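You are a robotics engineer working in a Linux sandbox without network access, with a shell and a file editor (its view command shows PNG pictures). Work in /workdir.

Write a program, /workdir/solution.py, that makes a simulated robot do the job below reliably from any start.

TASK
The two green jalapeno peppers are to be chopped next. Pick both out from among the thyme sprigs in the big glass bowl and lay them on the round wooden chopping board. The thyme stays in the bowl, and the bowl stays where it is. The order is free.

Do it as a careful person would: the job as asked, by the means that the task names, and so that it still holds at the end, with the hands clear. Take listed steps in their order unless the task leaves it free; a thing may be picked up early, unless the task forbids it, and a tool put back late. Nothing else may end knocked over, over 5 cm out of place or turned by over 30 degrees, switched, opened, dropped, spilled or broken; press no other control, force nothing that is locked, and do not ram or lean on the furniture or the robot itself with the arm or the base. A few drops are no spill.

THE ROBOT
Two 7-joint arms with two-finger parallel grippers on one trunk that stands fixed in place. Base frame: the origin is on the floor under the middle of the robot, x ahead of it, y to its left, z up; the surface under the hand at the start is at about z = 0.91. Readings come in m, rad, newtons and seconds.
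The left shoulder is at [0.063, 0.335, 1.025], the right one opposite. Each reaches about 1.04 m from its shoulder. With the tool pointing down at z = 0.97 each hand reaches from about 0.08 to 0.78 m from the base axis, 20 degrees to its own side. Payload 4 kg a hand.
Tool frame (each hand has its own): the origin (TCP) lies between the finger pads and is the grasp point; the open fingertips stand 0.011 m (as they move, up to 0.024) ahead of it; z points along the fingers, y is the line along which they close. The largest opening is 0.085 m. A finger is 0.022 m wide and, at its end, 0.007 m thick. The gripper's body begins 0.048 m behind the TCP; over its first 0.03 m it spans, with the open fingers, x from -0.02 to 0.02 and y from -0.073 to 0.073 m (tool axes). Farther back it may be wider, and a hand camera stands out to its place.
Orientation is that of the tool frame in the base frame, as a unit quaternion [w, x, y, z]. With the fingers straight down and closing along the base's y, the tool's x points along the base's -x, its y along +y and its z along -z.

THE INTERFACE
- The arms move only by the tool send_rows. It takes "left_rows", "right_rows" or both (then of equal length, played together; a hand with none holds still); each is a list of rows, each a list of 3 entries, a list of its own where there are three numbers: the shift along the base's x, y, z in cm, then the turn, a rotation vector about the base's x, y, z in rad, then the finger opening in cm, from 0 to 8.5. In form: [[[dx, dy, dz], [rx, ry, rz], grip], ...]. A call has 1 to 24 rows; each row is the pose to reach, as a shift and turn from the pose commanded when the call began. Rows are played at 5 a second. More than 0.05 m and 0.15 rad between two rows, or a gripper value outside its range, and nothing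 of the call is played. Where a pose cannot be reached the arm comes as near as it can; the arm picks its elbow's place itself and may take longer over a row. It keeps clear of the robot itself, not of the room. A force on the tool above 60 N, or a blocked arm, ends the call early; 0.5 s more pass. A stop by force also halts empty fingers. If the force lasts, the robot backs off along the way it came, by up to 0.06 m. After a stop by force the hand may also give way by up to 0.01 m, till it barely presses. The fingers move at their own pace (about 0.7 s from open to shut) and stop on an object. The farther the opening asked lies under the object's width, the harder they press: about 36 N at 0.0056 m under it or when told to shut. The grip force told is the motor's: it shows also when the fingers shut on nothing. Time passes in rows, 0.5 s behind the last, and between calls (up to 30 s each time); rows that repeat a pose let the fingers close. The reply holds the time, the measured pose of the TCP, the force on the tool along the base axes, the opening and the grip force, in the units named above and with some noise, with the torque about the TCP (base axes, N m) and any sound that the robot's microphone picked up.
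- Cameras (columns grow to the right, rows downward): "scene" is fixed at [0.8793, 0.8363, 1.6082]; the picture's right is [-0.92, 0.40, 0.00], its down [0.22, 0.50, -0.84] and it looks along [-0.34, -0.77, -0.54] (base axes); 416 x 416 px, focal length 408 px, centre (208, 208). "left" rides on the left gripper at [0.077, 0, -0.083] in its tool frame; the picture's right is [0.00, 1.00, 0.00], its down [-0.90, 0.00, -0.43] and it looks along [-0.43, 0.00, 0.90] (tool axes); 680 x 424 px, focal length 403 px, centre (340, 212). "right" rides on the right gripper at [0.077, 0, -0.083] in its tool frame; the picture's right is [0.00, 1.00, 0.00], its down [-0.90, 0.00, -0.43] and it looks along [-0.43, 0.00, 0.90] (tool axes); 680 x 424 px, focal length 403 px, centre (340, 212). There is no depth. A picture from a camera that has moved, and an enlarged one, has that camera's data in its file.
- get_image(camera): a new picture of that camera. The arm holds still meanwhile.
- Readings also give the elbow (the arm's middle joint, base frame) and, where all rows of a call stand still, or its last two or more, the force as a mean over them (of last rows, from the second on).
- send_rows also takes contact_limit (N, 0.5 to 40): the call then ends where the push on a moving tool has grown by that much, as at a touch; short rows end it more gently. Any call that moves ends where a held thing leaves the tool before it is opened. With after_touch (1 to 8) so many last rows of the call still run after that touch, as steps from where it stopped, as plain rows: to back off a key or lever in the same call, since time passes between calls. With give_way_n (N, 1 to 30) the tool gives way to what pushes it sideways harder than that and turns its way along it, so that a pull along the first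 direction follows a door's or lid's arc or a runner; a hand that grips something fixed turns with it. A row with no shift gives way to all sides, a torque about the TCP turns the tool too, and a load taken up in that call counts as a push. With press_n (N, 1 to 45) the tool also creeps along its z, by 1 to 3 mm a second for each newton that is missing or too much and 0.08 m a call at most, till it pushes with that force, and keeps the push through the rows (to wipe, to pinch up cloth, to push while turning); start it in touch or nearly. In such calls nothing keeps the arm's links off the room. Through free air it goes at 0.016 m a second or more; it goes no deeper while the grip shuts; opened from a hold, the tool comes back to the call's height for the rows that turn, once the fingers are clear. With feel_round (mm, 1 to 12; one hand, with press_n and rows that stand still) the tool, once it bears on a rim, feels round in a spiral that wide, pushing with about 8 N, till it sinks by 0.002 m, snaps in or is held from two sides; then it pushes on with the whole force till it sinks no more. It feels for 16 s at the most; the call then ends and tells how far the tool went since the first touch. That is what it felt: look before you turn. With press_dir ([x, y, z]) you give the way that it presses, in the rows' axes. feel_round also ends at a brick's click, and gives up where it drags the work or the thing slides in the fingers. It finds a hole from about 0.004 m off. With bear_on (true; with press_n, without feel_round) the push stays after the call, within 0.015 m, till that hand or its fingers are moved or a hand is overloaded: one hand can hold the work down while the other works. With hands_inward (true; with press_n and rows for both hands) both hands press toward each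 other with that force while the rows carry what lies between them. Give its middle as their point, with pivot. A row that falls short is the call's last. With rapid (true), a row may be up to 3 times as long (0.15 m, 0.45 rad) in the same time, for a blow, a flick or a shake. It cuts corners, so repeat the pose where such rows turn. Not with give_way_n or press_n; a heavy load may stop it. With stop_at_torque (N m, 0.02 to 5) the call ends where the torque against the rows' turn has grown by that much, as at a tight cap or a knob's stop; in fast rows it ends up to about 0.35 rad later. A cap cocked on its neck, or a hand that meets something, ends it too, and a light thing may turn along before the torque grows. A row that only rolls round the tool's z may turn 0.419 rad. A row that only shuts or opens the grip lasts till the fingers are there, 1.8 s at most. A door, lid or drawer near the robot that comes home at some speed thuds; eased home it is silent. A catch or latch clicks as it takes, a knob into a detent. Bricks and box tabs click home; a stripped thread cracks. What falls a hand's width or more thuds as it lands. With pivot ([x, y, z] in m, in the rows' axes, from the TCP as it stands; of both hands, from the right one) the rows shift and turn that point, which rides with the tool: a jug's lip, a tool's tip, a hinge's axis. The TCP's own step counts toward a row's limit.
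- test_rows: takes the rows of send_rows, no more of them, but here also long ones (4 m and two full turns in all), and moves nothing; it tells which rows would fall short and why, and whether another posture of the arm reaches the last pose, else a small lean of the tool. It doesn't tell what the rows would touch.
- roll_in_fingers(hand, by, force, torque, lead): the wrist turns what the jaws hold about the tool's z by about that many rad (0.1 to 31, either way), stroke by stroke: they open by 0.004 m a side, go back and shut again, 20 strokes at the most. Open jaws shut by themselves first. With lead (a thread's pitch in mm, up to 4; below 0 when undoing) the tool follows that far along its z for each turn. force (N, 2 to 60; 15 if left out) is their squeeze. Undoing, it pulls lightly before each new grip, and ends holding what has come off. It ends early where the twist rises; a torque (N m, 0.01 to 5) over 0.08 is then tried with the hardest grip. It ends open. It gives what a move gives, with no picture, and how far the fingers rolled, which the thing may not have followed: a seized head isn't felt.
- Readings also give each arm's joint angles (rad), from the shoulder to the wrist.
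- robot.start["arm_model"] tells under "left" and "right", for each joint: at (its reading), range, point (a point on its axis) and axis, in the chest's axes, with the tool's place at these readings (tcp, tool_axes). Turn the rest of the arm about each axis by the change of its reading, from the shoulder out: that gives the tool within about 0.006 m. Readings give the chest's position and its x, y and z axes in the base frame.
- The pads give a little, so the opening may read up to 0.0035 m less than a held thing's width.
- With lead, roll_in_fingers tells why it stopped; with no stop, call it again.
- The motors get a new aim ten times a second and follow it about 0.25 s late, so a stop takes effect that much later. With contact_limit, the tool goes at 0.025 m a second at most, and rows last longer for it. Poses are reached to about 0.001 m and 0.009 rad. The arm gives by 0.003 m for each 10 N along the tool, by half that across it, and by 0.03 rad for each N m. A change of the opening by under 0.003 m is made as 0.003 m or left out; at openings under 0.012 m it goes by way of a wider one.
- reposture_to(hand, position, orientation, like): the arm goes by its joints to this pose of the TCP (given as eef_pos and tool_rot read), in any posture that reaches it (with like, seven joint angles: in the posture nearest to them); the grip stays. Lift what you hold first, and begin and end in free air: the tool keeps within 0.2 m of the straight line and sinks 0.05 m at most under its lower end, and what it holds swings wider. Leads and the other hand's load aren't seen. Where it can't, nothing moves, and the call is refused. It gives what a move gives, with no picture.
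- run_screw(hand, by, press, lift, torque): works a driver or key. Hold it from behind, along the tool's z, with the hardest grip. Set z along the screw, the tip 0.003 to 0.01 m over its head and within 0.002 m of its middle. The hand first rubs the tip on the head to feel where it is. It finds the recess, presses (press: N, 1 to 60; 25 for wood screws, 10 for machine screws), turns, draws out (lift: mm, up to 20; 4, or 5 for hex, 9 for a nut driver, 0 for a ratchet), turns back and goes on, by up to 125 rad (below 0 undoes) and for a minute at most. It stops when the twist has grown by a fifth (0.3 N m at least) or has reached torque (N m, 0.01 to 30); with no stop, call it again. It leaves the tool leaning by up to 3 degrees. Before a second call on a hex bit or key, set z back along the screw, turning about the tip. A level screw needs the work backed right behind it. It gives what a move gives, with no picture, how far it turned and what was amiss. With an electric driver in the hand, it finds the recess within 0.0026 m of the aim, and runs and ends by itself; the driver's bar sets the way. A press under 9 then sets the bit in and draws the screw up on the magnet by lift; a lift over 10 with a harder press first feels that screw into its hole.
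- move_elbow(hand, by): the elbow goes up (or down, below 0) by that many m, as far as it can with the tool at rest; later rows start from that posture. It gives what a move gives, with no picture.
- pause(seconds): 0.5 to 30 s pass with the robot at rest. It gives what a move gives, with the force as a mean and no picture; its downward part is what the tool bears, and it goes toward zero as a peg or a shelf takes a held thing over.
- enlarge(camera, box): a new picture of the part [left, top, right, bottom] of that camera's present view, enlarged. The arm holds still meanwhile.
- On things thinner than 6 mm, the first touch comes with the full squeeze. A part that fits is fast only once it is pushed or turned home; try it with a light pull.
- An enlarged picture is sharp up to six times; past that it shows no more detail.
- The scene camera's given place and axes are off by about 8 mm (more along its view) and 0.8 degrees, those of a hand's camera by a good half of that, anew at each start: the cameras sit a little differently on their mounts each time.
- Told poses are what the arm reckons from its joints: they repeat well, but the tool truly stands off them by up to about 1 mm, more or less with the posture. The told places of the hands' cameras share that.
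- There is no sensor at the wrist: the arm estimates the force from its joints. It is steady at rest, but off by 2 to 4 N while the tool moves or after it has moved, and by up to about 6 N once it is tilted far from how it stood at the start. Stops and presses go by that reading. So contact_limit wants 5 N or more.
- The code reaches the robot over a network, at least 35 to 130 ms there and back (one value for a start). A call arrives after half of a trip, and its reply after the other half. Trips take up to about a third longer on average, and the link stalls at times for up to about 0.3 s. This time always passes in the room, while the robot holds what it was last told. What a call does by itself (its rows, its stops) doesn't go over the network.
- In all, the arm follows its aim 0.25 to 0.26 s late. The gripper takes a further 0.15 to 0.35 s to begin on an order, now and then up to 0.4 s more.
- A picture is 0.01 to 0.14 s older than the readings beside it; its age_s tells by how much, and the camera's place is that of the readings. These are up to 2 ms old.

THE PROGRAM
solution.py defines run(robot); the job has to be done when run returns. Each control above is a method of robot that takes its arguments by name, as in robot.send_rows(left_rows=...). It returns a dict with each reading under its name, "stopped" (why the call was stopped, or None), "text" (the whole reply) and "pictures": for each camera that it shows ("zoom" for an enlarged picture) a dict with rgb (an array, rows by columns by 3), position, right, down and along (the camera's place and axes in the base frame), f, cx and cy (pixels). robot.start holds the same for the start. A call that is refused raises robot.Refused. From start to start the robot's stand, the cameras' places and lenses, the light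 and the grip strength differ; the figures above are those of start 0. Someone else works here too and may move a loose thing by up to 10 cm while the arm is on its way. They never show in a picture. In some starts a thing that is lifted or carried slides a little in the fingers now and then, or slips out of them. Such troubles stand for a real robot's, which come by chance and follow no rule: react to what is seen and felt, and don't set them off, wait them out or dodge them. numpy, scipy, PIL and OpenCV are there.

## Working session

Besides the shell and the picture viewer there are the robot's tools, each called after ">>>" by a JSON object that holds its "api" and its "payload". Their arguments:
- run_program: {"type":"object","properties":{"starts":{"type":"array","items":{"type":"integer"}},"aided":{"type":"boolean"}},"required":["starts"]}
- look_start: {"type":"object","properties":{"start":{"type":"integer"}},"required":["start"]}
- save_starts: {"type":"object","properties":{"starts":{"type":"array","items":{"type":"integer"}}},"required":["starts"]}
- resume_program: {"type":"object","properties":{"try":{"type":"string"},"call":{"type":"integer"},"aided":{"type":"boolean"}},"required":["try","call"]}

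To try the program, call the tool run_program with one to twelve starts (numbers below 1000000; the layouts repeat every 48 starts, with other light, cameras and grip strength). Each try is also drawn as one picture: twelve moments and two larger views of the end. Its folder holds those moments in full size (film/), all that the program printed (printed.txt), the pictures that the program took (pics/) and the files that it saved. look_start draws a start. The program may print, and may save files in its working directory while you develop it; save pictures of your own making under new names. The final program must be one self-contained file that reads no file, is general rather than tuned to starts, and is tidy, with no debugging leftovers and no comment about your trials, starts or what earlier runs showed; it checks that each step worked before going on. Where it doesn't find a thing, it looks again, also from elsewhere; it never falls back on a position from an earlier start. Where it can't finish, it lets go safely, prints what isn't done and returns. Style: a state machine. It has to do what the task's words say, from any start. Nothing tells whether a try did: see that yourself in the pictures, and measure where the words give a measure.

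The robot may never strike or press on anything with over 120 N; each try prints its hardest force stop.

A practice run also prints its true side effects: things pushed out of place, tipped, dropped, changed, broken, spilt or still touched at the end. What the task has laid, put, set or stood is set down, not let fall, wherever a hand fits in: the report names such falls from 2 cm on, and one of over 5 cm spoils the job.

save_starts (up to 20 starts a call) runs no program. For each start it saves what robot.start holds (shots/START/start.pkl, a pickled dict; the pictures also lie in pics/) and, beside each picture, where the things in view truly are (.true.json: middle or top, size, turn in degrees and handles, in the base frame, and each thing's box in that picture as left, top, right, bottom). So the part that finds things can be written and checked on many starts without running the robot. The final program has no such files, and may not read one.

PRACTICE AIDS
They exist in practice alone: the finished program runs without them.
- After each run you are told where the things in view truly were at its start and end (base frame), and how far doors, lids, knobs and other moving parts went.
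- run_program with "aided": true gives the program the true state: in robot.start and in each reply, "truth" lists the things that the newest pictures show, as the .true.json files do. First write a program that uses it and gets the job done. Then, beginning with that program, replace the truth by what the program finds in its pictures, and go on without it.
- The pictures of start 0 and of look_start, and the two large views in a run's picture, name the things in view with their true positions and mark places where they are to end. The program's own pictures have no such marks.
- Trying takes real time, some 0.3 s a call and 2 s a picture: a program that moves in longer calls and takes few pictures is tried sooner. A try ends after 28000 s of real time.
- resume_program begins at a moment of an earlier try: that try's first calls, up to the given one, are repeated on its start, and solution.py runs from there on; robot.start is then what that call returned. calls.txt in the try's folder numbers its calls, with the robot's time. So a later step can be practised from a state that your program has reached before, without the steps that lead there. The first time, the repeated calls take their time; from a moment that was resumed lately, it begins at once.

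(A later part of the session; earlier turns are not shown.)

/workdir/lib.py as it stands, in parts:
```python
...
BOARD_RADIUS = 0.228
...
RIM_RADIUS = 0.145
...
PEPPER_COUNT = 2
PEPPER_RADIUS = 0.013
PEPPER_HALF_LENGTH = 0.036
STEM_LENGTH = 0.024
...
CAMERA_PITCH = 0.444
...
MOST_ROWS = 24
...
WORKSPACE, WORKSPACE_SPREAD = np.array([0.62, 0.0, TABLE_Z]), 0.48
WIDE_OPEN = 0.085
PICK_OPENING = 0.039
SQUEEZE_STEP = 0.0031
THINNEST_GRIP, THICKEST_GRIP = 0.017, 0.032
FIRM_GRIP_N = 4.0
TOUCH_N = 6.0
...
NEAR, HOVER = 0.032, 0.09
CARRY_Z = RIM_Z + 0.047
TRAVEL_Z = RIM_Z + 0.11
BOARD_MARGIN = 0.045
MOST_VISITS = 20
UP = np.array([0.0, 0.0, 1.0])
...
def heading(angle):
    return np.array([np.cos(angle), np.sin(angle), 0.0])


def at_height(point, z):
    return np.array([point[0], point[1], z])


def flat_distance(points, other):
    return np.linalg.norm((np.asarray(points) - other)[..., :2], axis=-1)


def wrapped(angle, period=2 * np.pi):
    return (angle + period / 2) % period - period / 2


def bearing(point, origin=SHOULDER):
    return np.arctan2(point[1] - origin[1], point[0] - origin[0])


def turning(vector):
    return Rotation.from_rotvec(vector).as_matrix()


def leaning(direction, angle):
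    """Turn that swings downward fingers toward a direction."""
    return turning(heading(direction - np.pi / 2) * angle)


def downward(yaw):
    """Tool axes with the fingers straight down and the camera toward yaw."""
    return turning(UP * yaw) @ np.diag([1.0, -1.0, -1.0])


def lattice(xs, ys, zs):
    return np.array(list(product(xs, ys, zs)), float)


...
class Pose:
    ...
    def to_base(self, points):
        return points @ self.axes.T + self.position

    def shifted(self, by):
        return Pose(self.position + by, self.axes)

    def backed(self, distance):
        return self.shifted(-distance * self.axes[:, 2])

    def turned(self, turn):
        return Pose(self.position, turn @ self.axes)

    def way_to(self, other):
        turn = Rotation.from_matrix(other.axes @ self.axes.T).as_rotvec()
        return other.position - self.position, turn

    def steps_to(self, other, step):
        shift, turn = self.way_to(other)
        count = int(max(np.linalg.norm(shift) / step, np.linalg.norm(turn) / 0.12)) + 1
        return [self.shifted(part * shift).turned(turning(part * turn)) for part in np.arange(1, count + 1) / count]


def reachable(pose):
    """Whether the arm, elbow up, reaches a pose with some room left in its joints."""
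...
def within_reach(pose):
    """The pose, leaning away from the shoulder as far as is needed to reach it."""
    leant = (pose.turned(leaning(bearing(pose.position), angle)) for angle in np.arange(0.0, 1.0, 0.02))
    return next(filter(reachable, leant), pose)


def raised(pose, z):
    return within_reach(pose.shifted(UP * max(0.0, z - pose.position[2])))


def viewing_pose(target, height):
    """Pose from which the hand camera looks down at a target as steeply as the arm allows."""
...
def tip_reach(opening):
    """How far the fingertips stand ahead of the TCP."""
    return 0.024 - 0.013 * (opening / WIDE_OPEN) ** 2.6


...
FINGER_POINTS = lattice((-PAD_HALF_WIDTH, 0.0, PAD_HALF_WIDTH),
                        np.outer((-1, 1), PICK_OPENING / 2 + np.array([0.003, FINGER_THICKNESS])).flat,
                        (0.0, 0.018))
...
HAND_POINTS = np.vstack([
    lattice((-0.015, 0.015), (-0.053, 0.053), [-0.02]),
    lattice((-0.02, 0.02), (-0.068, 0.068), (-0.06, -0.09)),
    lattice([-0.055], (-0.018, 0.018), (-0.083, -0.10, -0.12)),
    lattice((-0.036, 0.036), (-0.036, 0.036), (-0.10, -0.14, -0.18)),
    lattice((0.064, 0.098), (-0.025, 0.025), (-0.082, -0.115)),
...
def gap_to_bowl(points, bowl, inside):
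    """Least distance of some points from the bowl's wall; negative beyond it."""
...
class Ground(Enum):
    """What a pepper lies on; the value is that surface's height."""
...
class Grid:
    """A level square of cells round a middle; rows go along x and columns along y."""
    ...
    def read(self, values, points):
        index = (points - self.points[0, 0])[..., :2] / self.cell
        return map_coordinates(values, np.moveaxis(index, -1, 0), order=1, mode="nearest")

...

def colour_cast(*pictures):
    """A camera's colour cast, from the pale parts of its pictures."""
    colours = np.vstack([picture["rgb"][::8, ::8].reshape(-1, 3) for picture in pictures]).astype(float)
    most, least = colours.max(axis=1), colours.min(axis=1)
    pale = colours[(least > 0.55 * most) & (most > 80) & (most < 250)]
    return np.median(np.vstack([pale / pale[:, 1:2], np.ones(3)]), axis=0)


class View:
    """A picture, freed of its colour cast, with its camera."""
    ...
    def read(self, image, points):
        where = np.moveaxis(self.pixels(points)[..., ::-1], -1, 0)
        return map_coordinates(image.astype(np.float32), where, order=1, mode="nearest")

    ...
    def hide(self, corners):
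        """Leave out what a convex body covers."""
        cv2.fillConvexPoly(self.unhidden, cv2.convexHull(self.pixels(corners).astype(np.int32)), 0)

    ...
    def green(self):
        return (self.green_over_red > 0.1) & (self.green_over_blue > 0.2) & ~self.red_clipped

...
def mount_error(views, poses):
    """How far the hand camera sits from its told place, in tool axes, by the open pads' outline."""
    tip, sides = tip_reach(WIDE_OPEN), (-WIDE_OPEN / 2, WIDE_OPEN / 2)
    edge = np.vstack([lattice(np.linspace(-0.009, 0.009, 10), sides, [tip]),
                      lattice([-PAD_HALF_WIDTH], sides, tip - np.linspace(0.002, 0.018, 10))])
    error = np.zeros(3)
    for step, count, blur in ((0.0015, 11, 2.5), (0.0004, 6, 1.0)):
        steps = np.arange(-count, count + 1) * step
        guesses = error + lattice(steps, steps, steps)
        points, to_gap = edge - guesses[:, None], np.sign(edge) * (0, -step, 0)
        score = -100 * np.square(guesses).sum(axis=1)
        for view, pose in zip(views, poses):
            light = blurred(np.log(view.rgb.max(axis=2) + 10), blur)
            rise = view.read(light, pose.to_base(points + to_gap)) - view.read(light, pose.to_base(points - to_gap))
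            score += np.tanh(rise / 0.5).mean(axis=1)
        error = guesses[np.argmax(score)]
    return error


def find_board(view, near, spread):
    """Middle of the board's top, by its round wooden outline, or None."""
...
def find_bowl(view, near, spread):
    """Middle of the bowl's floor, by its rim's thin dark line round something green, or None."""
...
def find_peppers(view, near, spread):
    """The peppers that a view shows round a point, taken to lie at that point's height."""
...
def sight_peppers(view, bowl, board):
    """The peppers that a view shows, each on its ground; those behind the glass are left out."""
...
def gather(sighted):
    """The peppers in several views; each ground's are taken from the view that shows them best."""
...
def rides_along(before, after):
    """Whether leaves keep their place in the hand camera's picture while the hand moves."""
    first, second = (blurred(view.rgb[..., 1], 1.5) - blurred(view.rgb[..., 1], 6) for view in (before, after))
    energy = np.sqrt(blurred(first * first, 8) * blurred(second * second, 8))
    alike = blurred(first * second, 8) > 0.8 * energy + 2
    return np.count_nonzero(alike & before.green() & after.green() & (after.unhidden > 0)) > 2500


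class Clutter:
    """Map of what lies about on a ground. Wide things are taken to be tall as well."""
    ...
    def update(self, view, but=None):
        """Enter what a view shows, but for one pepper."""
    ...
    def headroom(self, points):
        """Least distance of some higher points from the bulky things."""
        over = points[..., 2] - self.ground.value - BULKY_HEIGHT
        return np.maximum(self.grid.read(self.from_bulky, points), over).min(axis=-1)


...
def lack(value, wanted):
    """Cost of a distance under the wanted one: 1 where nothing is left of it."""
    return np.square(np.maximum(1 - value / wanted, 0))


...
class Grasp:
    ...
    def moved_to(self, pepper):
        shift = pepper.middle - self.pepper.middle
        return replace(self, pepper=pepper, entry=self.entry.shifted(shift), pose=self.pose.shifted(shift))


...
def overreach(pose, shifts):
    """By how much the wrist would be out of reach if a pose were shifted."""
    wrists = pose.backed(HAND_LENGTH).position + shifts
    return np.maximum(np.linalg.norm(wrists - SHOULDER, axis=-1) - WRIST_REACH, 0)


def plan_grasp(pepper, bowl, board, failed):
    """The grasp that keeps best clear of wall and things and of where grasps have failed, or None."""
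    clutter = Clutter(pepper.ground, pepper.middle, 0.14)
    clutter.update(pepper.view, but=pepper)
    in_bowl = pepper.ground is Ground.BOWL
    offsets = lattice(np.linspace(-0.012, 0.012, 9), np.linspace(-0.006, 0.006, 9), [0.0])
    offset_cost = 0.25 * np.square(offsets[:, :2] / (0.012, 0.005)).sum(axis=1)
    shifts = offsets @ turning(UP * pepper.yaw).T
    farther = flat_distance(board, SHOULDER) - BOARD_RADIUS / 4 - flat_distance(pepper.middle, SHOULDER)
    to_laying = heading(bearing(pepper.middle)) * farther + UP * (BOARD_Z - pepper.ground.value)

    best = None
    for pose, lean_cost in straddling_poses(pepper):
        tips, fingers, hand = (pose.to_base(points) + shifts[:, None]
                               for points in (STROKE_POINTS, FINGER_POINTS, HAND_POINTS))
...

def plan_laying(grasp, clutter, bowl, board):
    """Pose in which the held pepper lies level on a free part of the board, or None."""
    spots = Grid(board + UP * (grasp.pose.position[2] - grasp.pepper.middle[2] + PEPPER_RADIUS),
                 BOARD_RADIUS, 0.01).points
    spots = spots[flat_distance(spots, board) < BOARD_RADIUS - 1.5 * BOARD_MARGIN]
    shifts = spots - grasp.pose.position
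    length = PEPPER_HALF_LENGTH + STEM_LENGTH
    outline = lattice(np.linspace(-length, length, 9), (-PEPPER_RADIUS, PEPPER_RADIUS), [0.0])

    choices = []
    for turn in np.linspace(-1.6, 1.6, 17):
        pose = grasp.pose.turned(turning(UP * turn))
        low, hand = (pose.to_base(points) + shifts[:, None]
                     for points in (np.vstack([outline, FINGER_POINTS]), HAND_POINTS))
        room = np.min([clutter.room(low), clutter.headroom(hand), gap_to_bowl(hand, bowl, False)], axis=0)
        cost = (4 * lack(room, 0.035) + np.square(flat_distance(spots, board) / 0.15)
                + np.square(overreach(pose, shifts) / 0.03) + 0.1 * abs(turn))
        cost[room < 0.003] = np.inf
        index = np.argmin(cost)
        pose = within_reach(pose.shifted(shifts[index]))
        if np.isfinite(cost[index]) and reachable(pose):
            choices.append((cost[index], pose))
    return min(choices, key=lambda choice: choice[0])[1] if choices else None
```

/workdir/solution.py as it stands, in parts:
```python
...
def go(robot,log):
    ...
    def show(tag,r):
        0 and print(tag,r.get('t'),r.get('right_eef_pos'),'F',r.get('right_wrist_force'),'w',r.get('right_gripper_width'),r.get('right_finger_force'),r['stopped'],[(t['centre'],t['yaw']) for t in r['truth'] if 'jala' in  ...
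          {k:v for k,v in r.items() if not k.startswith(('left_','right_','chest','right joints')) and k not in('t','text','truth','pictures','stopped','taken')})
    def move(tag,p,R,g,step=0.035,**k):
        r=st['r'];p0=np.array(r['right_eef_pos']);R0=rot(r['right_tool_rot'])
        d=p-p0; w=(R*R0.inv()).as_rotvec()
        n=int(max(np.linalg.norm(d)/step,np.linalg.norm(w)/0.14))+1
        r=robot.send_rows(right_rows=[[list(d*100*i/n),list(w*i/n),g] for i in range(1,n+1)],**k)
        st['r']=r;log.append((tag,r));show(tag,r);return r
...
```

View /workdir/v/a.png

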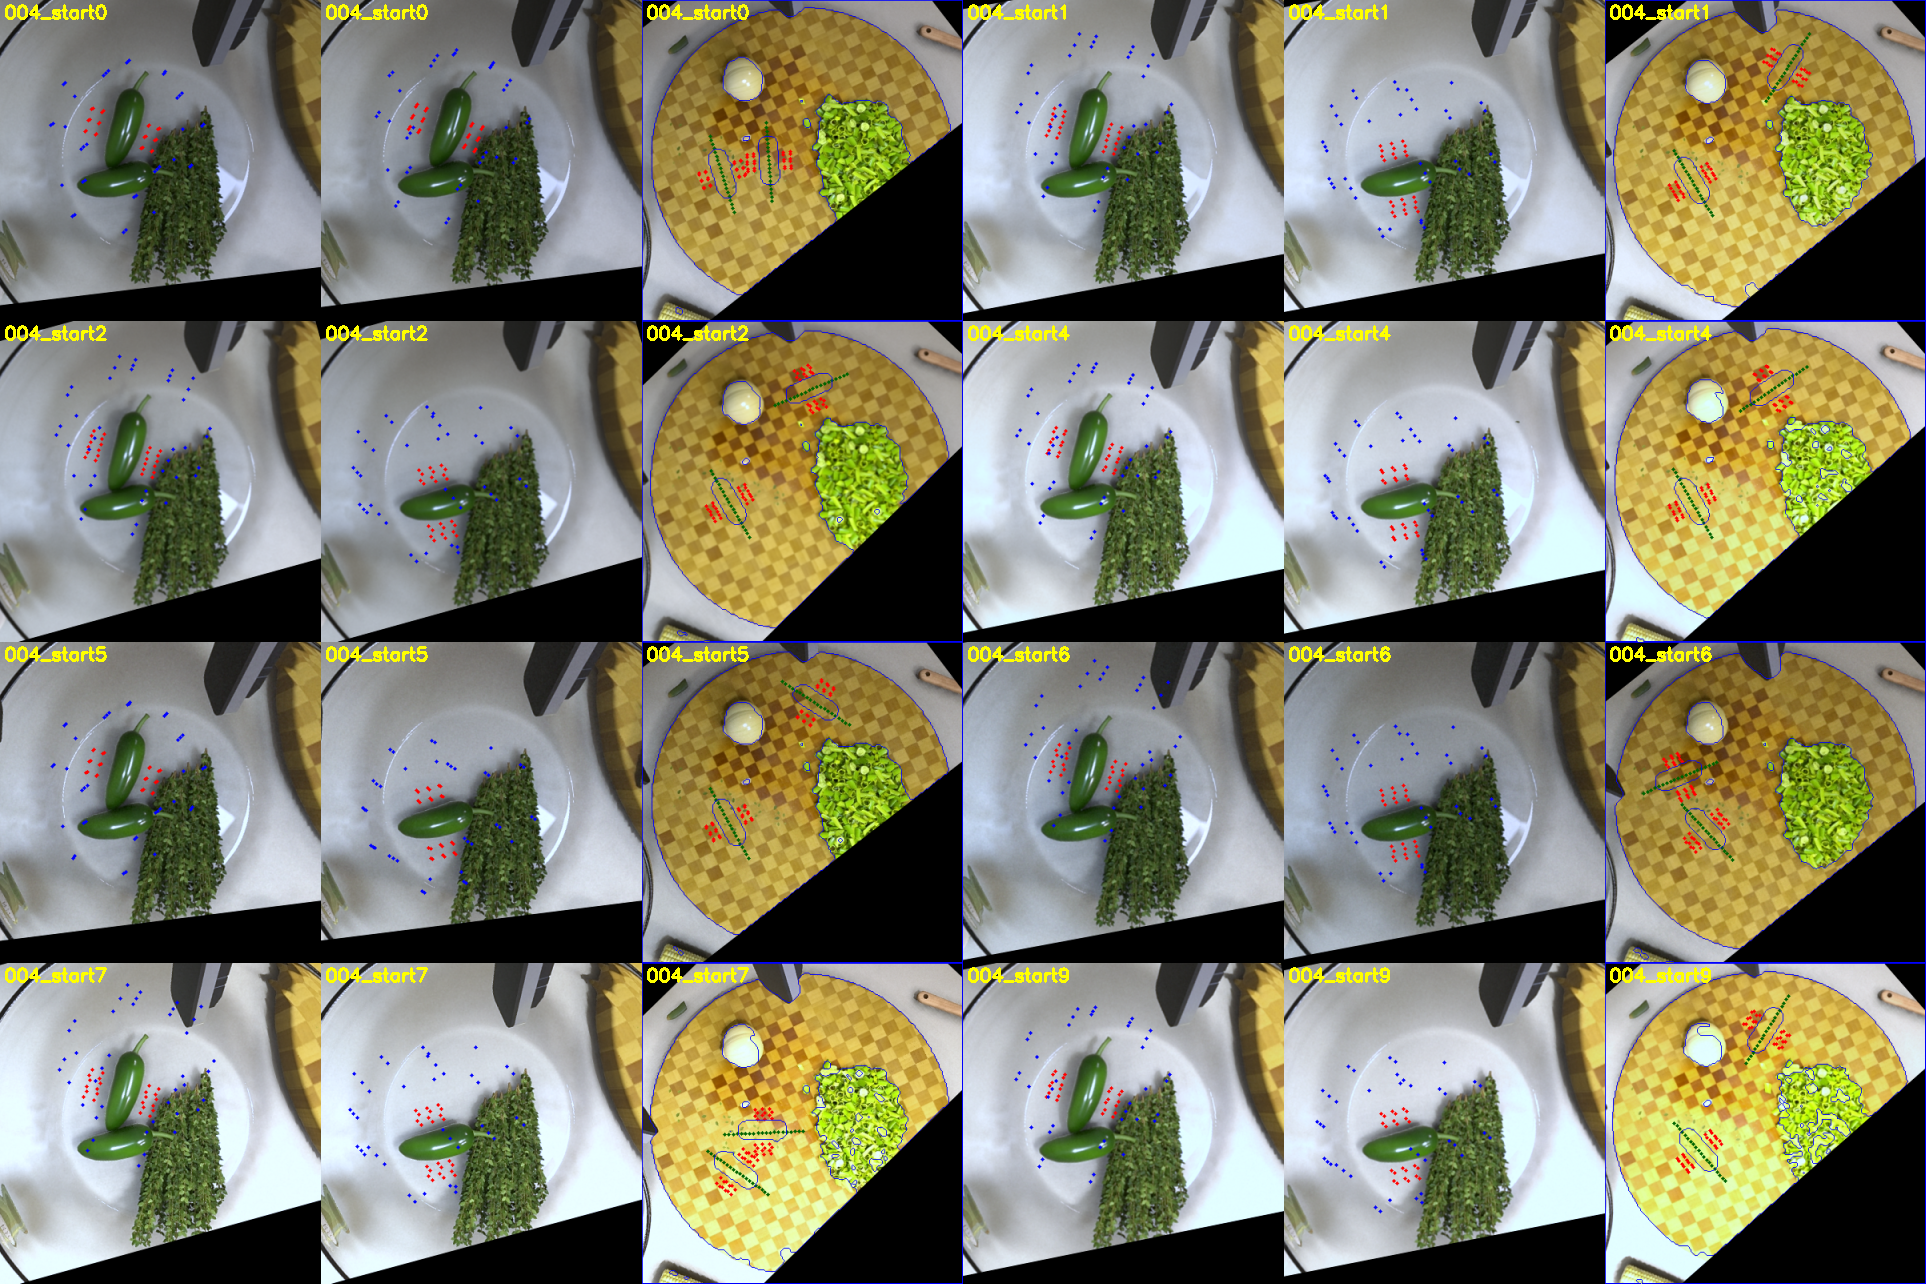

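```bash
cd /workdir && python - <<'E'
s=open('parts/c_plan.py').read()
s=s.replace("(0.012, 0.005)).sum","(0.015, 0.004)).sum")
s=s.replace("""    choices = []
    for turn in np.linspace(-1.6, 1.6, 17):""","""    spot_cost = np.square(flat_distance(spots, board) / 0.15) + 8 * flat_distance(spots, bowl)

    choices = []
    for turn in np.linspace(-1.6, 1.6, 17):""").replace("""(-PEPPER_RADIUS, PEPPER_RADIUS), [0.0])

    spot_cost""","""(-PEPPER_RADIUS, PEPPER_RADIUS), [0.0])
    spot_cost""")
s=s.replace("""        cost = (4 * lack(room, 0.035) + np.square(flat_distance(spots, board) / 0.15)
                + np.square(overreach(pose, shifts) / 0.03) + 0.1 * abs(turn))
""","""        cost = spot_cost + 4 * lack(room, 0.03) + np.square(overreach(pose, shifts) / 0.04) + 0.1 * abs(turn)
""")
open('parts/c_plan.py','w').write(s)
E
cat > parts/d_arm.py <<'E'
# ---------------------------------------------------------------- moving

class Blocked(Exception):
    """The arm did not get to where it was sent."""


class Arm:
    """The right arm with its fingers and its camera."""

    def __init__(self, robot):
        self.robot = robot
        self.readings = robot.start
        self.opening = WIDE_OPEN
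        self.cast = np.ones(3)
        self.mount_error = np.zeros(3)

    @staticmethod
    def pose_in(readings):
        turn = Rotation.from_quat(np.roll(readings["right_tool_rot"], -1))
        return Pose(np.array(readings["right_eef_pos"]), turn.as_matrix())

    @property
    def pose(self):
        return self.pose_in(self.readings)

    @property
    def width(self):
        return self.readings["right_gripper_width"]

    def short_of(self, goal):
        """How far the hand is from a pose, with a turn counted as its swing at the camera."""
        shift, turn = self.pose.way_to(goal)
        return max(np.linalg.norm(shift), 0.1 * np.linalg.norm(turn))

    def reposture(self, hand, pose, joints):
        """Bring an arm to a pose, in a posture near the given one if it can; tell whether it went."""
        orientation = np.roll(Rotation.from_matrix(pose.axes).as_quat(), 1).tolist()
        for posture in ({"like": joints}, {}):
            try:
                self.readings = self.robot.reposture_to(hand=hand, position=pose.position.tolist(),
                                                        orientation=orientation, **posture)
            except self.robot.Refused:
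                continue
            return not self.readings["stopped"]
        return False

    def send(self, ways, **options):
        rows = [[(100 * shift).tolist(), turn.tolist(), 100 * self.opening] for shift, turn in ways]
        self.readings = self.robot.send_rows(right_rows=rows, **options)
        return self.readings["stopped"]

    def follow(self, goals, step, **options):
        """Go through some poses in straight lines; tell why the hand was stopped, if it was."""
        path = [self.pose]
        for goal in goals:
            path += path[-1].steps_to(goal, step)
        for first in range(1, len(path), MOST_ROWS):
            stopped = self.send([self.pose.way_to(pose) for pose in path[first:first + MOST_ROWS]], **options)
            if stopped:
                return stopped
        return None

    def travel(self, *goals, step=0.035):
        """Go through free air; False if the load left the fingers on the way."""
        stopped = self.follow(goals, step)
        if not stopped and self.short_of(goals[-1]) > 0.004:
            stopped = self.follow(goals[-1:], step)
        if stopped and "left the tool" in stopped:
            return False
        if stopped or self.short_of(goals[-1]) > 0.008:
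            raise Blocked(stopped or "a pose is out of reach")
        return True

    def feel_toward(self, goal, step, expected):
        """Go on to a pose until the hand touches something; tell how far short of it that was.

        A touch earlier than expected counts only if it holds the hand a second time.
        """
        short = self.short_of(goal)
        while True:
            touched = self.follow([goal], step, contact_limit=TOUCH_N)
            progress, short = short - self.short_of(goal), self.short_of(goal)
            if not touched or short < expected or progress < 0.0015:
                return short

    def open_to(self, opening):
        self.opening = opening
        self.send([(np.zeros(3), np.zeros(3))] * 2)

    def squeeze(self):
        """Shut the fingers bit by bit until they press gently; tell whether it is on a pepper's width."""
        while self.readings["right_finger_force"] < FIRM_GRIP_N:
            if self.opening - SQUEEZE_STEP < THINNEST_GRIP:
                return False
            self.open_to(self.opening - SQUEEZE_STEP)
        return self.width < THICKEST_GRIP

    def picture(self):
        return self.robot.get_image(camera="right")["pictures"]["right"]

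    def calibrate(self):
        """Measure the camera's colour cast and its place on its mount, with the fingers wide open."""
        pictures = [self.robot.start["pictures"]["right"], self.picture()]
        self.cast = colour_cast(*pictures)
        self.mount_error = mount_error([View(picture, self.cast) for picture in pictures],
                                       [self.pose_in(self.robot.start), self.pose])

    def look(self, holding=False):
        """A view from the hand camera, without what the fingers and a held pepper cover."""
        view = View(self.picture(), self.cast, self.pose.axes @ self.mount_error)
        inner = self.width / 2 - 0.002
        finger = np.vstack([lattice((-0.014, 0.014), (inner, inner + 0.017), [tip_reach(self.width) + 0.002]),
                            lattice((-0.022, 0.022), (inner, 0.078), [-0.035])])
        for side in (-1, 1):
            view.hide(self.pose.to_base(finger * (1, side, 1)))
        if holding:
            view.hide(self.pose.to_base(lattice((-0.05, 0.05), (-0.017, 0.017), (0.0, 0.035))))
        return view

    def look_at(self, target, height):
        self.opening = WIDE_OPEN
        self.travel(viewing_pose(target, height))
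        return self.look()

    def sees_pepper_between_pads(self, view):
        between = lattice(np.linspace(-0.008, 0.008, 9), np.linspace(-0.008, 0.008, 9), [0.012])
        return view.read(view.green(), self.pose.to_base(between)).mean() > 0.4


E
cat > parts/e_job.py <<'E'
# ---------------------------------------------------------------- the job

class State(Enum):
    PREPARE = auto()
    LOCATE = auto()
    SURVEY = auto()
    SEARCH = auto()
    CHOOSE = auto()
    APPROACH = auto()
    GRIP = auto()
    LIFT = auto()
    CARRY = auto()
    LAY = auto()
    PUT_BACK = auto()
    RELEASE = auto()
    VERIFY = auto()
    RECOVER = auto()
    GIVE_UP = auto()
    END = auto()


class Job:
    """Each state is a method of the same name, which checks its own work and names the next state."""

    def __init__(self, robot):
        self.robot = robot
        self.arm = Arm(robot)
        self.visits = Counter()
        self.overviews = self.take_overviews()
        self.bowl = self.board = self.board_clutter = None
        self.sighted = []
        self.peppers = []
        self.laid = []
        self.failed = []
        self.grasp = self.laying = None
        self.holding = False
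        self.trouble = "the steps went round without end"

    def run(self):
        state = State.PREPARE
        while state is not State.END:
            self.visits[state] += 1
            if self.visits[state] > MOST_VISITS:
                state = State.GIVE_UP
            try:
                state = getattr(self, state.name.lower())()
            except (Blocked, self.robot.Refused) as error:
                state = self.setback(f"the arm was held up ({error})", State.RECOVER)

    def setback(self, trouble, next_state):
        self.trouble = trouble
        return next_state

    def misgrip(self, trouble, next_state):
        self.failed.append(self.grasp.entry.position)
        return self.setback(trouble, next_state)

    def take_overviews(self):
        """Views of the whole counter, one at a time: the scene camera's and the hand's by turns."""
        for y in (-0.15, 0.15, -0.4, 0.0, 0.3, -0.28):
            picture = self.robot.get_image(camera="scene")["pictures"]["scene"]
            yield View(picture, colour_cast(picture))
            yield self.arm.look_at(WORKSPACE + (0.06, y, 0.0), 0.52)

    def toward_bowl(self, distance):
        return heading(bearing(self.bowl, self.board)) * distance

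    def look_at_board(self):
        return self.arm.look_at(self.board + self.toward_bowl(0.06), 0.43)

    def look_at_held_pepper(self):
        """A view from the hand, or None if the pepper is no longer both felt and seen in it."""
        view = self.arm.look(holding=True)
        self.holding = self.arm.sees_pepper_between_pads(view) and self.arm.squeeze()
        return view if self.holding else None

    def slipped(self):
        return self.setback("a pepper slipped out of the fingers", State.RELEASE)

    def prepare(self):
        """Park the left arm, and give the right one a posture in which its wrist can turn both ways."""
        self.arm.reposture("left", Pose(np.array([0.36, 0.40, 1.2]), downward(-2.3)), [-0.2, 0, 0, 1.4, 0, 1.7, 2.5])
        ready = Pose(np.array([0.5, -0.25, 1.2]), leaning(0.0, CAMERA_PITCH) @ downward(0.0))
        if not self.arm.reposture("right", ready, [0.2, 0, 0, 1.4, 0, 1.3, 0]):
            self.arm.travel(self.arm.pose.shifted(UP * 0.04))
            raise Blocked("it found no way to its working posture")
        if self.arm.width < WIDE_OPEN - 0.001:
            self.arm.open_to(WIDE_OPEN)
        self.arm.calibrate()
        return State.LOCATE

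    def locate(self):
        """Find roughly where board and bowl stand."""
        while self.board is None or self.bowl is None:
            view = next(self.overviews, None)
            if view is None:
                return self.setback("the bowl or the board was not found", State.GIVE_UP)
            if self.board is None:
                self.board = find_board(view, WORKSPACE, WORKSPACE_SPREAD)
            if self.bowl is None:
                self.bowl = find_bowl(view, WORKSPACE, WORKSPACE_SPREAD)
        return State.SURVEY

    def survey(self):
        """Measure board, bowl and peppers anew from above."""
        over_board = self.look_at_board()
        self.board = find_board(over_board, self.board, 0.15)
        if self.board is None:
            return self.setback("the board was not where it seemed to be", State.LOCATE)
        between = self.arm.look_at(self.bowl - self.toward_bowl(0.12), 0.38)
        over_bowl = self.arm.look_at(self.bowl, 0.38)
        expected, self.bowl = self.bowl, find_bowl(over_bowl, self.bowl, 0.15)
        if self.bowl is None or flat_distance(self.bowl, expected) > 0.05:
            return self.setback("the bowl was not where it seemed to be", State.LOCATE)

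        self.board_clutter = Clutter(Ground.BOARD, self.board, BOARD_RADIUS + 0.05)
        self.board_clutter.update(over_board)
        self.sighted = [sight_peppers(view, self.bowl, self.board) for view in (over_board, between, over_bowl)]
        self.peppers = gather(self.sighted)
        return State.CHOOSE if len(self.peppers) == PEPPER_COUNT else State.SEARCH

    def search(self):
        """Look for a missing pepper from all round bowl and board."""
        for middle, radius in ((self.bowl, RIM_RADIUS), (self.board, BOARD_RADIUS)):
            for quarter in range(4):
                side = heading(bearing(middle) + np.pi / 2 * (quarter + self.visits[State.SEARCH] / 2))
                view = self.arm.look_at(middle + radius * side, 0.43)
                self.sighted.append(sight_peppers(view, self.bowl, self.board))
                self.peppers = gather(self.sighted)
                if len(self.peppers) == PEPPER_COUNT:
                    return State.CHOOSE
        return State.CHOOSE

    def choose(self):
        """Take the pepper that is easiest to grip. One that fell on the board or left its middle is laid anew."""
        on_board = [pepper for pepper in self.peppers if pepper.ground is Ground.BOARD]
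        on_board.sort(key=lambda pepper: min((flat_distance(pepper.middle, place) for place in self.laid), default=0))
        well_laid = [pepper for pepper in on_board[:len(self.laid)]
                     if flat_distance(pepper.middle, self.board) < BOARD_RADIUS - BOARD_MARGIN]
        self.laid = [pepper.middle for pepper in well_laid]

        grasps = [plan_grasp(pepper, self.bowl, self.board, self.failed)
                  for pepper in self.peppers if pepper not in well_laid]
        grasps = [grasp for grasp in grasps if grasp and (grasp.room > 0.003 or grasp.pepper not in on_board)]
        if grasps:
            self.grasp = min(grasps, key=lambda grasp: grasp.cost)
            return State.APPROACH
        if len(on_board) == PEPPER_COUNT:
            return State.VERIFY
        if len(self.peppers) == PEPPER_COUNT:
            return self.setback("a pepper lies where the hand has no room to grip it", State.SURVEY)
        return self.setback("a pepper was not found", State.SURVEY if self.visits[State.SEARCH] < 3 else State.GIVE_UP)

    def approach(self):
        """Come over the pepper, and aim again from close by."""
        pepper, hover = self.grasp.pepper, within_reach(self.grasp.entry.backed(HOVER))
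        self.arm.opening = PICK_OPENING
        self.arm.travel(raised(hover, TRAVEL_Z), hover)
        for found in find_peppers(self.arm.look(), pepper.middle, 0.1):
            if flat_distance(found.middle, pepper.middle) < 0.01 and abs(wrapped(found.yaw - pepper.yaw, np.pi)) < 0.2:
                self.grasp = self.grasp.moved_to(replace(found, ground=pepper.ground))
                return State.GRIP
        return self.setback("a pepper was no longer where it had been seen", State.SURVEY)

    def grip(self):
        """Lower the fingers round the pepper, see that it is between them, and shut them gently."""
        self.arm.travel(within_reach(self.grasp.entry.backed(NEAR)), step=0.02)
        for goal in (self.grasp.entry, self.grasp.pose):
            if self.arm.short_of(goal) > 0.002 and self.arm.feel_toward(goal, 0.004, 0.003) > 0.005:
                return self.misgrip("something was in the fingers' way", State.RELEASE)
        if not self.arm.sees_pepper_between_pads(self.arm.look()):
            return self.misgrip("the pepper was not between the fingers", State.RELEASE)
        if not self.arm.squeeze():
            return self.misgrip("the fingers did not shut on one pepper alone", State.RELEASE)
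        self.holding = True
        return State.LIFT

    def lift(self):
        """Lift the pepper over the rim's height, and see that no thyme comes with it."""
        views = []
        for z in (self.arm.pose.position[2] + 0.04, CARRY_Z):
            self.arm.travel(raised(self.arm.pose, z), step=0.015)
            views.append(self.look_at_held_pepper())
            if not self.holding:
                return self.slipped()
        if self.grasp.pepper.ground is Ground.BOWL and rides_along(*views):
            return self.misgrip("thyme came up with the pepper", State.PUT_BACK)
        return State.CARRY

    def carry(self):
        """Take the pepper low across the rim, where the board is under it, to over a free spot."""
        self.laying = plan_laying(self.grasp, self.board_clutter, self.bowl, self.board)
        if self.laying is None:
            return self.misgrip("the board has no free spot within reach", State.PUT_BACK)
        way = [raised(self.laying.backed(NEAR), CARRY_Z)]
        if flat_distance(self.arm.pose.position, self.board) > BOARD_RADIUS:
            edge = at_height(self.board + self.toward_bowl(BOARD_RADIUS - 0.02), CARRY_Z)
            way.insert(0, within_reach(Pose(edge, self.arm.pose.axes)))
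        arrived = self.arm.travel(*way, step=0.025)
        view = self.look_at_held_pepper()
        if view is None:
            return self.slipped()
        room = laying_room(self.laying, np.zeros((1, 3)), self.board_clutter, self.bowl)
        self.board_clutter.update(view)
        still_free = laying_room(self.laying, np.zeros((1, 3)), self.board_clutter, self.bowl) > room / 2 - 0.004
        return State.LAY if arrived and still_free else State.CARRY

    def lay(self):
        """Lower the pepper until the board bears it."""
        self.arm.travel(within_reach(self.laying.backed(NEAR)), self.laying.shifted(UP * 0.018), step=0.015)
        if self.look_at_held_pepper() is None:
            return self.slipped()
        short = self.arm.feel_toward(self.laying.shifted(-UP * 0.014), 0.0016, 0.019)
        if not 0.002 < short < 0.03:
            self.arm.travel(raised(self.arm.pose, CARRY_Z), step=0.015)
            return self.misgrip("the board was not felt at its height", State.PUT_BACK)
        self.laid.append(self.arm.pose.position)
        return State.RELEASE

    def put_back(self):
        """Set the held pepper down where it was taken."""
        pose = self.grasp.pose
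        self.arm.travel(raised(self.arm.pose, CARRY_Z), raised(pose, CARRY_Z), within_reach(pose.shifted(UP * NEAR)),
                        step=0.02)
        if self.look_at_held_pepper() is None:
            return self.slipped()
        self.arm.feel_toward(pose, 0.003, 0.005)
        return State.RELEASE

    def release(self):
        """Ease the fingers open and draw them back."""
        if self.arm.opening < PICK_OPENING - 2 * SQUEEZE_STEP:
            self.arm.open_to(self.arm.opening + 1.5 * SQUEEZE_STEP)
        self.arm.open_to(max(self.arm.opening, PICK_OPENING))
        self.holding = False
        if self.arm.pose.position[2] < CARRY_Z - NEAR:
            self.arm.travel(within_reach(self.arm.pose.backed(NEAR)), step=0.01)
        self.arm.travel(raised(self.arm.pose, TRAVEL_Z))
        return State.SURVEY

    def verify(self):
        """See once more, with the hand well clear, that both peppers lie still on the board."""
        now = sight_peppers(self.look_at_board(), self.bowl, self.board)
        earlier = [pepper.middle for pepper in self.sighted[0] + self.peppers]
        resting = [pepper for pepper in now
                   if pepper.ground is Ground.BOARD and flat_distance(earlier, pepper.middle).min() < 0.004]
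        if len(resting) >= PEPPER_COUNT:
            print("Both peppers lie on the chopping board.")
            return State.END
        if self.visits[State.VERIFY] % 2 == 0:
            self.laid = [pepper.middle for pepper in resting]
        return self.setback("a pepper does not lie still on the board", State.SURVEY)

    def let_go(self):
        """Set down what is held and clear the hand, as far as the arm can still move."""
        for step in ([self.put_back] if self.holding else []) + [self.release]:
            try:
                step()
            except (Blocked, self.robot.Refused) as error:
                print(f"While letting go, the arm was held up: {error}")

    def recover(self):
        self.let_go()
        return State.PREPARE if self.visits[State.RECOVER] <= 3 else State.GIVE_UP

    def give_up(self):
        self.let_go()
        count = sum(pepper.ground is Ground.BOARD for pepper in self.peppers)
        print(f"Not done: {count} of {PEPPER_COUNT} peppers were last seen on the board; {self.trouble}.")
        return State.END


def run(robot):
    Job(robot).run()
E
python - <<'E'
s=open('/workdir/parts/c_plan.py').read()
a=s.index("def plan_laying")
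s=s[:a]+'''def laying_room(pose, shifts, clutter, bowl):
    """How far the hand and its pepper would keep from the things round them if a pose were shifted."""
    length = PEPPER_HALF_LENGTH + STEM_LENGTH
    pepper = lattice(np.linspace(-length, length, 9), (-PEPPER_RADIUS, PEPPER_RADIUS), [0.014])
    low, hand = (pose.to_base(points) + shifts[..., None, :]
                 for points in (np.vstack([pepper, FINGER_POINTS]), HAND_POINTS))
    return np.min([clutter.room(low), clutter.headroom(hand), gap_to_bowl(hand, bowl, False)], axis=0)


def plan_laying(grasp, clutter, bowl, board):
    """Pose in which the held pepper lies level on a free part of the board, or None."""
    height = grasp.pose.position[2] - grasp.pepper.middle[2] + PEPPER_RADIUS
    spots = Grid(board + UP * height, BOARD_RADIUS, 0.01).points
    spots = spots[flat_distance(spots, board) < BOARD_RADIUS - 1.5 * BOARD_MARGIN]
    spot_cost = np.square(flat_distance(spots, board) / 0.15) + 8 * flat_distance(spots, bowl)
    shifts = spots - grasp.pose.position

    choices = []
    for turn in np.linspace(-1.6, 1.6, 17):
        pose = grasp.pose.turned(turning(UP * turn))
        room = laying_room(pose, shifts, clutter, bowl)
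        cost = spot_cost + 4 * lack(room, 0.03) + np.square(overreach(pose, shifts) / 0.04) + 0.1 * abs(turn)
        cost[room < 0.003] = np.inf
        index = np.argmin(cost)
        pose = within_reach(pose.shifted(shifts[index]))
        if np.isfinite(cost[index]) and reachable(pose):
            choices.append((cost[index], pose))
    return min(choices, key=lambda choice: choice[0])[1] if choices else None


'''
open('/workdir/parts/c_plan.py','w').write(s)
s=open('/workdir/parts/e_job.py').read().replace("np.zeros((1, 3))","np.zeros(3)")
open('/workdir/parts/e_job.py','w').write(s)
E
cat > parts/z_dev.py <<'E'


# ================= dev harness =================
import pickle as _pk, traceback as _tb
class _Spy:
    def __init__(s, robot):
        s.r = robot; s.start = robot.start; s.Refused = robot.Refused; s.log = [('start', robot.start)]; s.tag = ''
    def __getattr__(s, n):
        def f(**k):
            r = getattr(s.r, n)(**k); s.log.append((s.tag, r))
            odd = [key + ':' + str(v)[:90] for key, v in r.items() if 'reach' in key or (key == 'stopped' and v and 'as was asked' not in v)]
            if odd: print('   !', s.tag, odd)
            return r
        return f
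_scenario = None
def run(robot):
    spy = _Spy(robot); job = Job(spy); line = []
    def wrap(name):
        f = getattr(job, name)
        def g():
            spy.tag = name; job.trouble0 = job.trouble; job.trouble = None
            try: nxt = f()
            except (Blocked, robot.Refused) as e:
                line.append(f'{name} BLOCKED {e}'); raise
            x = ''
            if name == 'choose' and nxt is State.APPROACH: x = '(%s c%.1f r%.0f)' % (job.grasp.pepper.ground.name, job.grasp.cost, job.grasp.room * 1000)
            if name == 'grip': x = '(%.0fN)' % job.arm.readings['right_finger_force']
            if name == 'lay': x = '(%.0fmm)' % ((job.arm.pose.position[2] - job.laying.position[2]) * 1000)
            if job.trouble: x += '[%s]' % job.trouble
            else: job.trouble = job.trouble0
            if x or name in ('search', 'verify', 'carry', 'put_back', 'recover'): line.append(name + x)
            return nxt
        setattr(job, name, g)
    for st in State:
        if st is not State.END: wrap(st.name.lower())
    try:
        if _scenario: _scenario(job, spy, line)
        job.run()
    except Exception: _tb.print_exc(); print(_tb.format_exc())
    finally:
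        print(' '.join(line), 't=%.0f' % job.arm.readings['t']); _pk.dump(spy.log, open('log.pkl', 'wb'))
E
cat > build.sh <<'E'
#!/bin/bash
cd /workdir
cat parts/[a-e]_*.py > lib.py
cat lib.py "$@" > solution.py
python -c "import solution" && wc -l solution.py
E
chmod +x build.sh && ./build.sh parts/z_dev.py; df -h /workdir | tail -1
```

```text
1046 solution.py
/dev/vda        252G  2.0G   80G   3% /
```

>>> {"api": "run_program", "payload": {"starts": [1,3,5,7], "aided": true}}

```text
start 1: the program ran to its end; ended at 129 s after 92 calls; force stops 0; side effects: none; picture: runs/008_start1/film.png
truly, at the start (base frame, m): jalapeno pepper middle [0.807, -0.18, 0.931], turned -78.0 degrees; round chopping board middle [0.686, 0.2, 0.925], turned -155.0 degrees; jalapeno pepper middle [0.751, -0.179, 0.93], turned -19.0 degrees; peeled onion middle [0.572, 0.113, 0.966], turned -89.0 degrees; green onion trimming middle [0.51, 0.006, 0.912], turned -55.0 degrees; garlic chip middle [0.656, 0.116, 0.942], turned -72.0 degrees; dishwasher start button middle [0.442, -0.03, 0.771], slid to -0.0 (shut 0.0, open 0.002); dishwasher program dial middle [0.433, 0.25, 0.777], turned to 0.0 degrees (shut 0.0, open 240.0)
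truly, at the end (base frame, m): jalapeno pepper middle [0.63, 0.068, 0.952], turned -90.0 degrees; round chopping board middle [0.686, 0.2, 0.925], turned -155.0 degrees; jalapeno pepper middle [0.711, 0.093, 0.953], turned 28.0 degrees; peeled onion middle [0.572, 0.113, 0.966], turned -89.0 degrees; garlic chip middle [0.656, 0.116, 0.942], turned -72.0 degrees; silicone spatula middle [0.525, 0.5, 0.916], turned 70.0 degrees; green onion trimming middle [0.51, 0.006, 0.912], turned -55.0 degrees; glass mixing bowl middle [0.789, -0.148, 0.96], turned -90.0 degrees; thyme sprig middle [0.804, -0.1, 0.932], turned 4.0 degrees; salt shaker middle [0.65, 0.585, 0.954], turned -90.0 degrees; thyme sprig middle [0.819, -0.115, 0.942], turned 1.0 degrees; thyme sprig middle [0.818, -0.12, 0.93], turned 1.0 degrees; thyme sprig middle [0.826, -0.131, 0.943], turned -4.0 degrees; dishwasher power button middle [0.442, 0.31, 0.771], slid to -0.0 (shut 0.0, open 0.002)
truly, parts that move: dishwasher start button slides from 0 (shut) to 2 (open) mm: -0 at the start, -0 to -0 on the way, -0 at the end; dishwasher program dial turns from 0 (shut) to 240 (open) degrees: 0 at the start, 0 to 0 on the way, 0 at the end; dishwasher power button slides from 0 (shut) to 2 (open) mm: -0 at the start, -0 to -0 on the way, -0 at the end
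   ! lift ['stopped:stopped in row 3 (right hand): the held thing left the tool; the commanded pose is now the']
   ! grip ['stopped:stopped in row 2 (right hand): the held thing left the tool; the commanded pose is now the']
Both peppers lie on the chopping board.
choose(BOWL c0.4 r7) grip(9N) lift[a pepper slipped out of the fingers] choose(BOWL c0.8 r21) grip(12N) carry lay(-3mm) choose(BOWL c0.4 r9) grip(12N) carry lay(-1mm) verify t=129

start 3: the program ran to its end; ended at 100 s after 71 calls; force stops 0; side effects: none; picture: runs/008_start3/film.png
truly, at the start (base frame, m): jalapeno pepper middle [0.707, -0.18, 0.931], turned -78.0 degrees; round chopping board middle [0.586, 0.2, 0.925], turned -155.0 degrees; jalapeno pepper middle [0.651, -0.179, 0.93], turned -19.0 degrees; peeled onion middle [0.472, 0.113, 0.966], turned -89.0 degrees; green onion trimming middle [0.41, 0.006, 0.912], turned -55.0 degrees; garlic chip middle [0.556, 0.116, 0.942], turned -72.0 degrees; onion peel middle [0.522, -0.491, 0.965], turned 88.0 degrees; onion peel middle [0.505, -0.468, 0.958], turned -18.0 degrees; onion peel middle [0.49, -0.461, 0.93], turned -90.0 degrees; onion peel middle [0.512, -0.473, 0.938], turned -49.0 degrees; onion peel middle [0.519, -0.498, 0.93], turned 6.0 degrees; scrap tub middle [0.525, -0.465, 0.952], turned -90.0 degrees; onion peel middle [0.543, -0.487, 0.949], turned 20.0 degrees; onion peel middle [0.52, -0.459, 0.934], turned -17.0 degrees; onion peel middle [0.554, -0.471, 0.933], turned -86.0 degrees; dishwasher program dial middle [0.333, 0.25, 0.777], turned to 0.0 degrees (shut 0.0, open 240.0)
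truly, at the end (base frame, m): jalapeno pepper middle [0.575, 0.165, 0.953], turned -148.0 degrees; round chopping board middle [0.586, 0.2, 0.925], turned -155.0 degrees; jalapeno pepper middle [0.612, 0.086, 0.953], turned 28.0 degrees; peeled onion middle [0.472, 0.113, 0.966], turned -89.0 degrees; garlic chip middle [0.556, 0.116, 0.942], turned -72.0 degrees; silicone spatula middle [0.425, 0.5, 0.916], turned 70.0 degrees; salt shaker middle [0.55, 0.585, 0.954], turned -90.0 degrees; green onion trimming middle [0.41, 0.006, 0.912], turned -55.0 degrees; thyme sprig middle [0.704, -0.1, 0.932], turned 4.0 degrees; glass mixing bowl middle [0.689, -0.148, 0.96], turned -90.0 degrees; thyme sprig middle [0.719, -0.115, 0.942], turned 1.0 degrees; thyme sprig middle [0.718, -0.12, 0.93], turned 1.0 degrees; thyme sprig middle [0.726, -0.132, 0.943], turned -4.0 degrees; butter pat middle [0.684, 0.526, 0.923]; thyme sprig middle [0.723, -0.152, 0.943], turned -15.0 degrees; corn cob middle [0.87, 0.068, 0.934], turned -113.0 degrees
truly, parts that move: dishwasher program dial turns from 0 (shut) to 240 (open) degrees: 0 at the start, 0 to 0 on the way, 0 at the end
Both peppers lie on the chopping board.
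choose(BOWL c0.2 r7) grip(8N) carry lay(2mm) choose(BOWL c0.1 r9) grip(6N) carry lay(-1mm) verify t=100

start 5: the program ran to its end; ended at 99 s after 73 calls; force stops 0; side effects: none; picture: runs/008_start5/film.png
truly, at the start (base frame, m): jalapeno pepper middle [0.757, -0.23, 0.931], turned -78.0 degrees; round chopping board middle [0.636, 0.15, 0.925], turned -155.0 degrees; jalapeno pepper middle [0.701, -0.229, 0.93], turned -19.0 degrees; peeled onion middle [0.522, 0.063, 0.966], turned -89.0 degrees; green onion trimming middle [0.46, -0.044, 0.912], turned -55.0 degrees; garlic chip middle [0.606, 0.066, 0.942], turned -72.0 degrees; dishwasher program dial middle [0.383, 0.2, 0.777], turned to 0.0 degrees (shut 0.0, open 240.0)
truly, at the end (base frame, m): jalapeno pepper middle [0.629, 0.09, 0.954], turned -126.0 degrees; round chopping board middle [0.636, 0.15, 0.925], turned -155.0 degrees; jalapeno pepper middle [0.654, 0.029, 0.953], turned 17.0 degrees; peeled onion middle [0.522, 0.063, 0.966], turned -89.0 degrees; silicone spatula middle [0.475, 0.45, 0.916], turned 70.0 degrees; garlic chip middle [0.604, 0.066, 0.942], turned -73.0 degrees; salt shaker middle [0.6, 0.535, 0.954], turned -90.0 degrees; green onion trimming middle [0.46, -0.044, 0.912], turned -55.0 degrees; thyme sprig middle [0.754, -0.15, 0.932], turned 4.0 degrees; glass mixing bowl middle [0.739, -0.198, 0.96], turned -90.0 degrees; thyme sprig middle [0.769, -0.165, 0.942], turned 1.0 degrees; thyme sprig middle [0.768, -0.17, 0.93], turned 1.0 degrees; thyme sprig middle [0.776, -0.182, 0.943], turned -4.0 degrees
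truly, parts that move: dishwasher program dial turns from 0 (shut) to 240 (open) degrees: 0 at the start, 0 to 0 on the way, 0 at the end; dishwasher start button slides from 0 (shut) to 2 (open) mm: -0 at the start, -0 to -0 on the way, -0 at the end
Both peppers lie on the chopping board.
choose(BOWL c0.2 r7) grip(11N) carry lay(-1mm) choose(BOWL c0.1 r9) grip(8N) carry carry lay(-1mm) verify t=99

start 7: the program ran to its end; ended at 185 s after 145 calls; force stops 0; side effects: none; picture: runs/008_start7/film.png
truly, at the start (base frame, m): jalapeno pepper middle [0.757, -0.13, 0.931], turned -78.0 degrees; round chopping board middle [0.636, 0.25, 0.925], turned -155.0 degrees; jalapeno pepper middle [0.701, -0.129, 0.93], turned -19.0 degrees; peeled onion middle [0.522, 0.163, 0.966], turned -89.0 degrees; green onion trimming middle [0.46, 0.056, 0.912], turned -55.0 degrees; garlic chip middle [0.606, 0.166, 0.942], turned -72.0 degrees; onion peel middle [0.555, -0.418, 0.958], turned -18.0 degrees; onion peel middle [0.54, -0.411, 0.93], turned -90.0 degrees; dishwasher start button middle [0.392, 0.02, 0.771], slid to -0.0 (shut 0.0, open 0.002); green onion trimming middle [0.563, -0.396, 0.916], turned -10.0 degrees; onion peel middle [0.57, -0.409, 0.934], turned -17.0 degrees; scrap tub middle [0.575, -0.415, 0.952], turned -90.0 degrees; onion peel middle [0.562, -0.423, 0.938], turned -49.0 degrees; onion peel middle [0.572, -0.441, 0.965], turned 88.0 degrees; glass mixing bowl middle [0.739, -0.098, 0.96], turned -90.0 degrees; dishwasher program dial middle [0.383, 0.3, 0.777], turned to 0.0 degrees (shut 0.0, open 240.0)
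truly, at the end (base frame, m): jalapeno pepper middle [0.592, 0.13, 0.952], turned -81.0 degrees; round chopping board middle [0.636, 0.25, 0.925], turned -155.0 degrees; jalapeno pepper middle [0.675, 0.155, 0.952], turned 49.0 degrees; peeled onion middle [0.522, 0.163, 0.966], turned -89.0 degrees; garlic chip middle [0.606, 0.166, 0.942], turned -72.0 degrees; silicone spatula middle [0.475, 0.55, 0.916], turned 70.0 degrees; green onion trimming middle [0.46, 0.056, 0.912], turned -55.0 degrees; glass mixing bowl middle [0.739, -0.098, 0.96], turned -90.0 degrees; thyme sprig middle [0.754, -0.05, 0.932], turned 4.0 degrees; salt shaker middle [0.6, 0.635, 0.954], turned -90.0 degrees; thyme sprig middle [0.769, -0.065, 0.942], turned 1.0 degrees; dishwasher power button middle [0.392, 0.36, 0.771], slid to -0.0 (shut 0.0, open 0.002); thyme sprig middle [0.768, -0.07, 0.93], turned 1.0 degrees; dishwasher program dial middle [0.383, 0.3, 0.777], turned to 0.0 degrees (shut 0.0, open 240.0); thyme sprig middle [0.776, -0.081, 0.943], turned -4.0 degrees; thyme sprig middle [0.774, -0.102, 0.943], turned -15.0 degrees
truly, parts that move: dishwasher start button slides from 0 (shut) to 2 (open) mm: -0 at the start, -0 to -0 on the way, -0 at the end; dishwasher program dial turns from 0 (shut) to 240 (open) degrees: 0 at the start, 0 to 0 on the way, 0 at the end; dishwasher power button slides from 0 (shut) to 2 (open) mm: -0 at the start, -0 to -0 on the way, -0 at the end
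   ! lift ['stopped:stopped in row 3 (right hand): the held thing left the tool; the commanded pose is now the']
   ! lift ['stopped:stopped in row 3 (right hand): the held thing left the tool; the commanded pose is now the']
   ! lift ['stopped:stopped in row 3 (right hand): the held thing left the tool; the commanded pose is now the']
Both peppers lie on the chopping board.
choose(BOWL c0.5 r7) grip(28N) lift[a pepper slipped out of the fingers] choose(BOWL c0.5 r6) grip(21N) lift[a pepper slipped out of the fingers] choose(BOWL c0.6 r4) grip(11N) lift[a pepper slipped out of the fingers] choose(BOWL c0.7 r5) grip(4N) carry carry lay(0mm) choose(BOWL c0.4 r8) grip(11N) carry lay(-1mm) verify t=185
```

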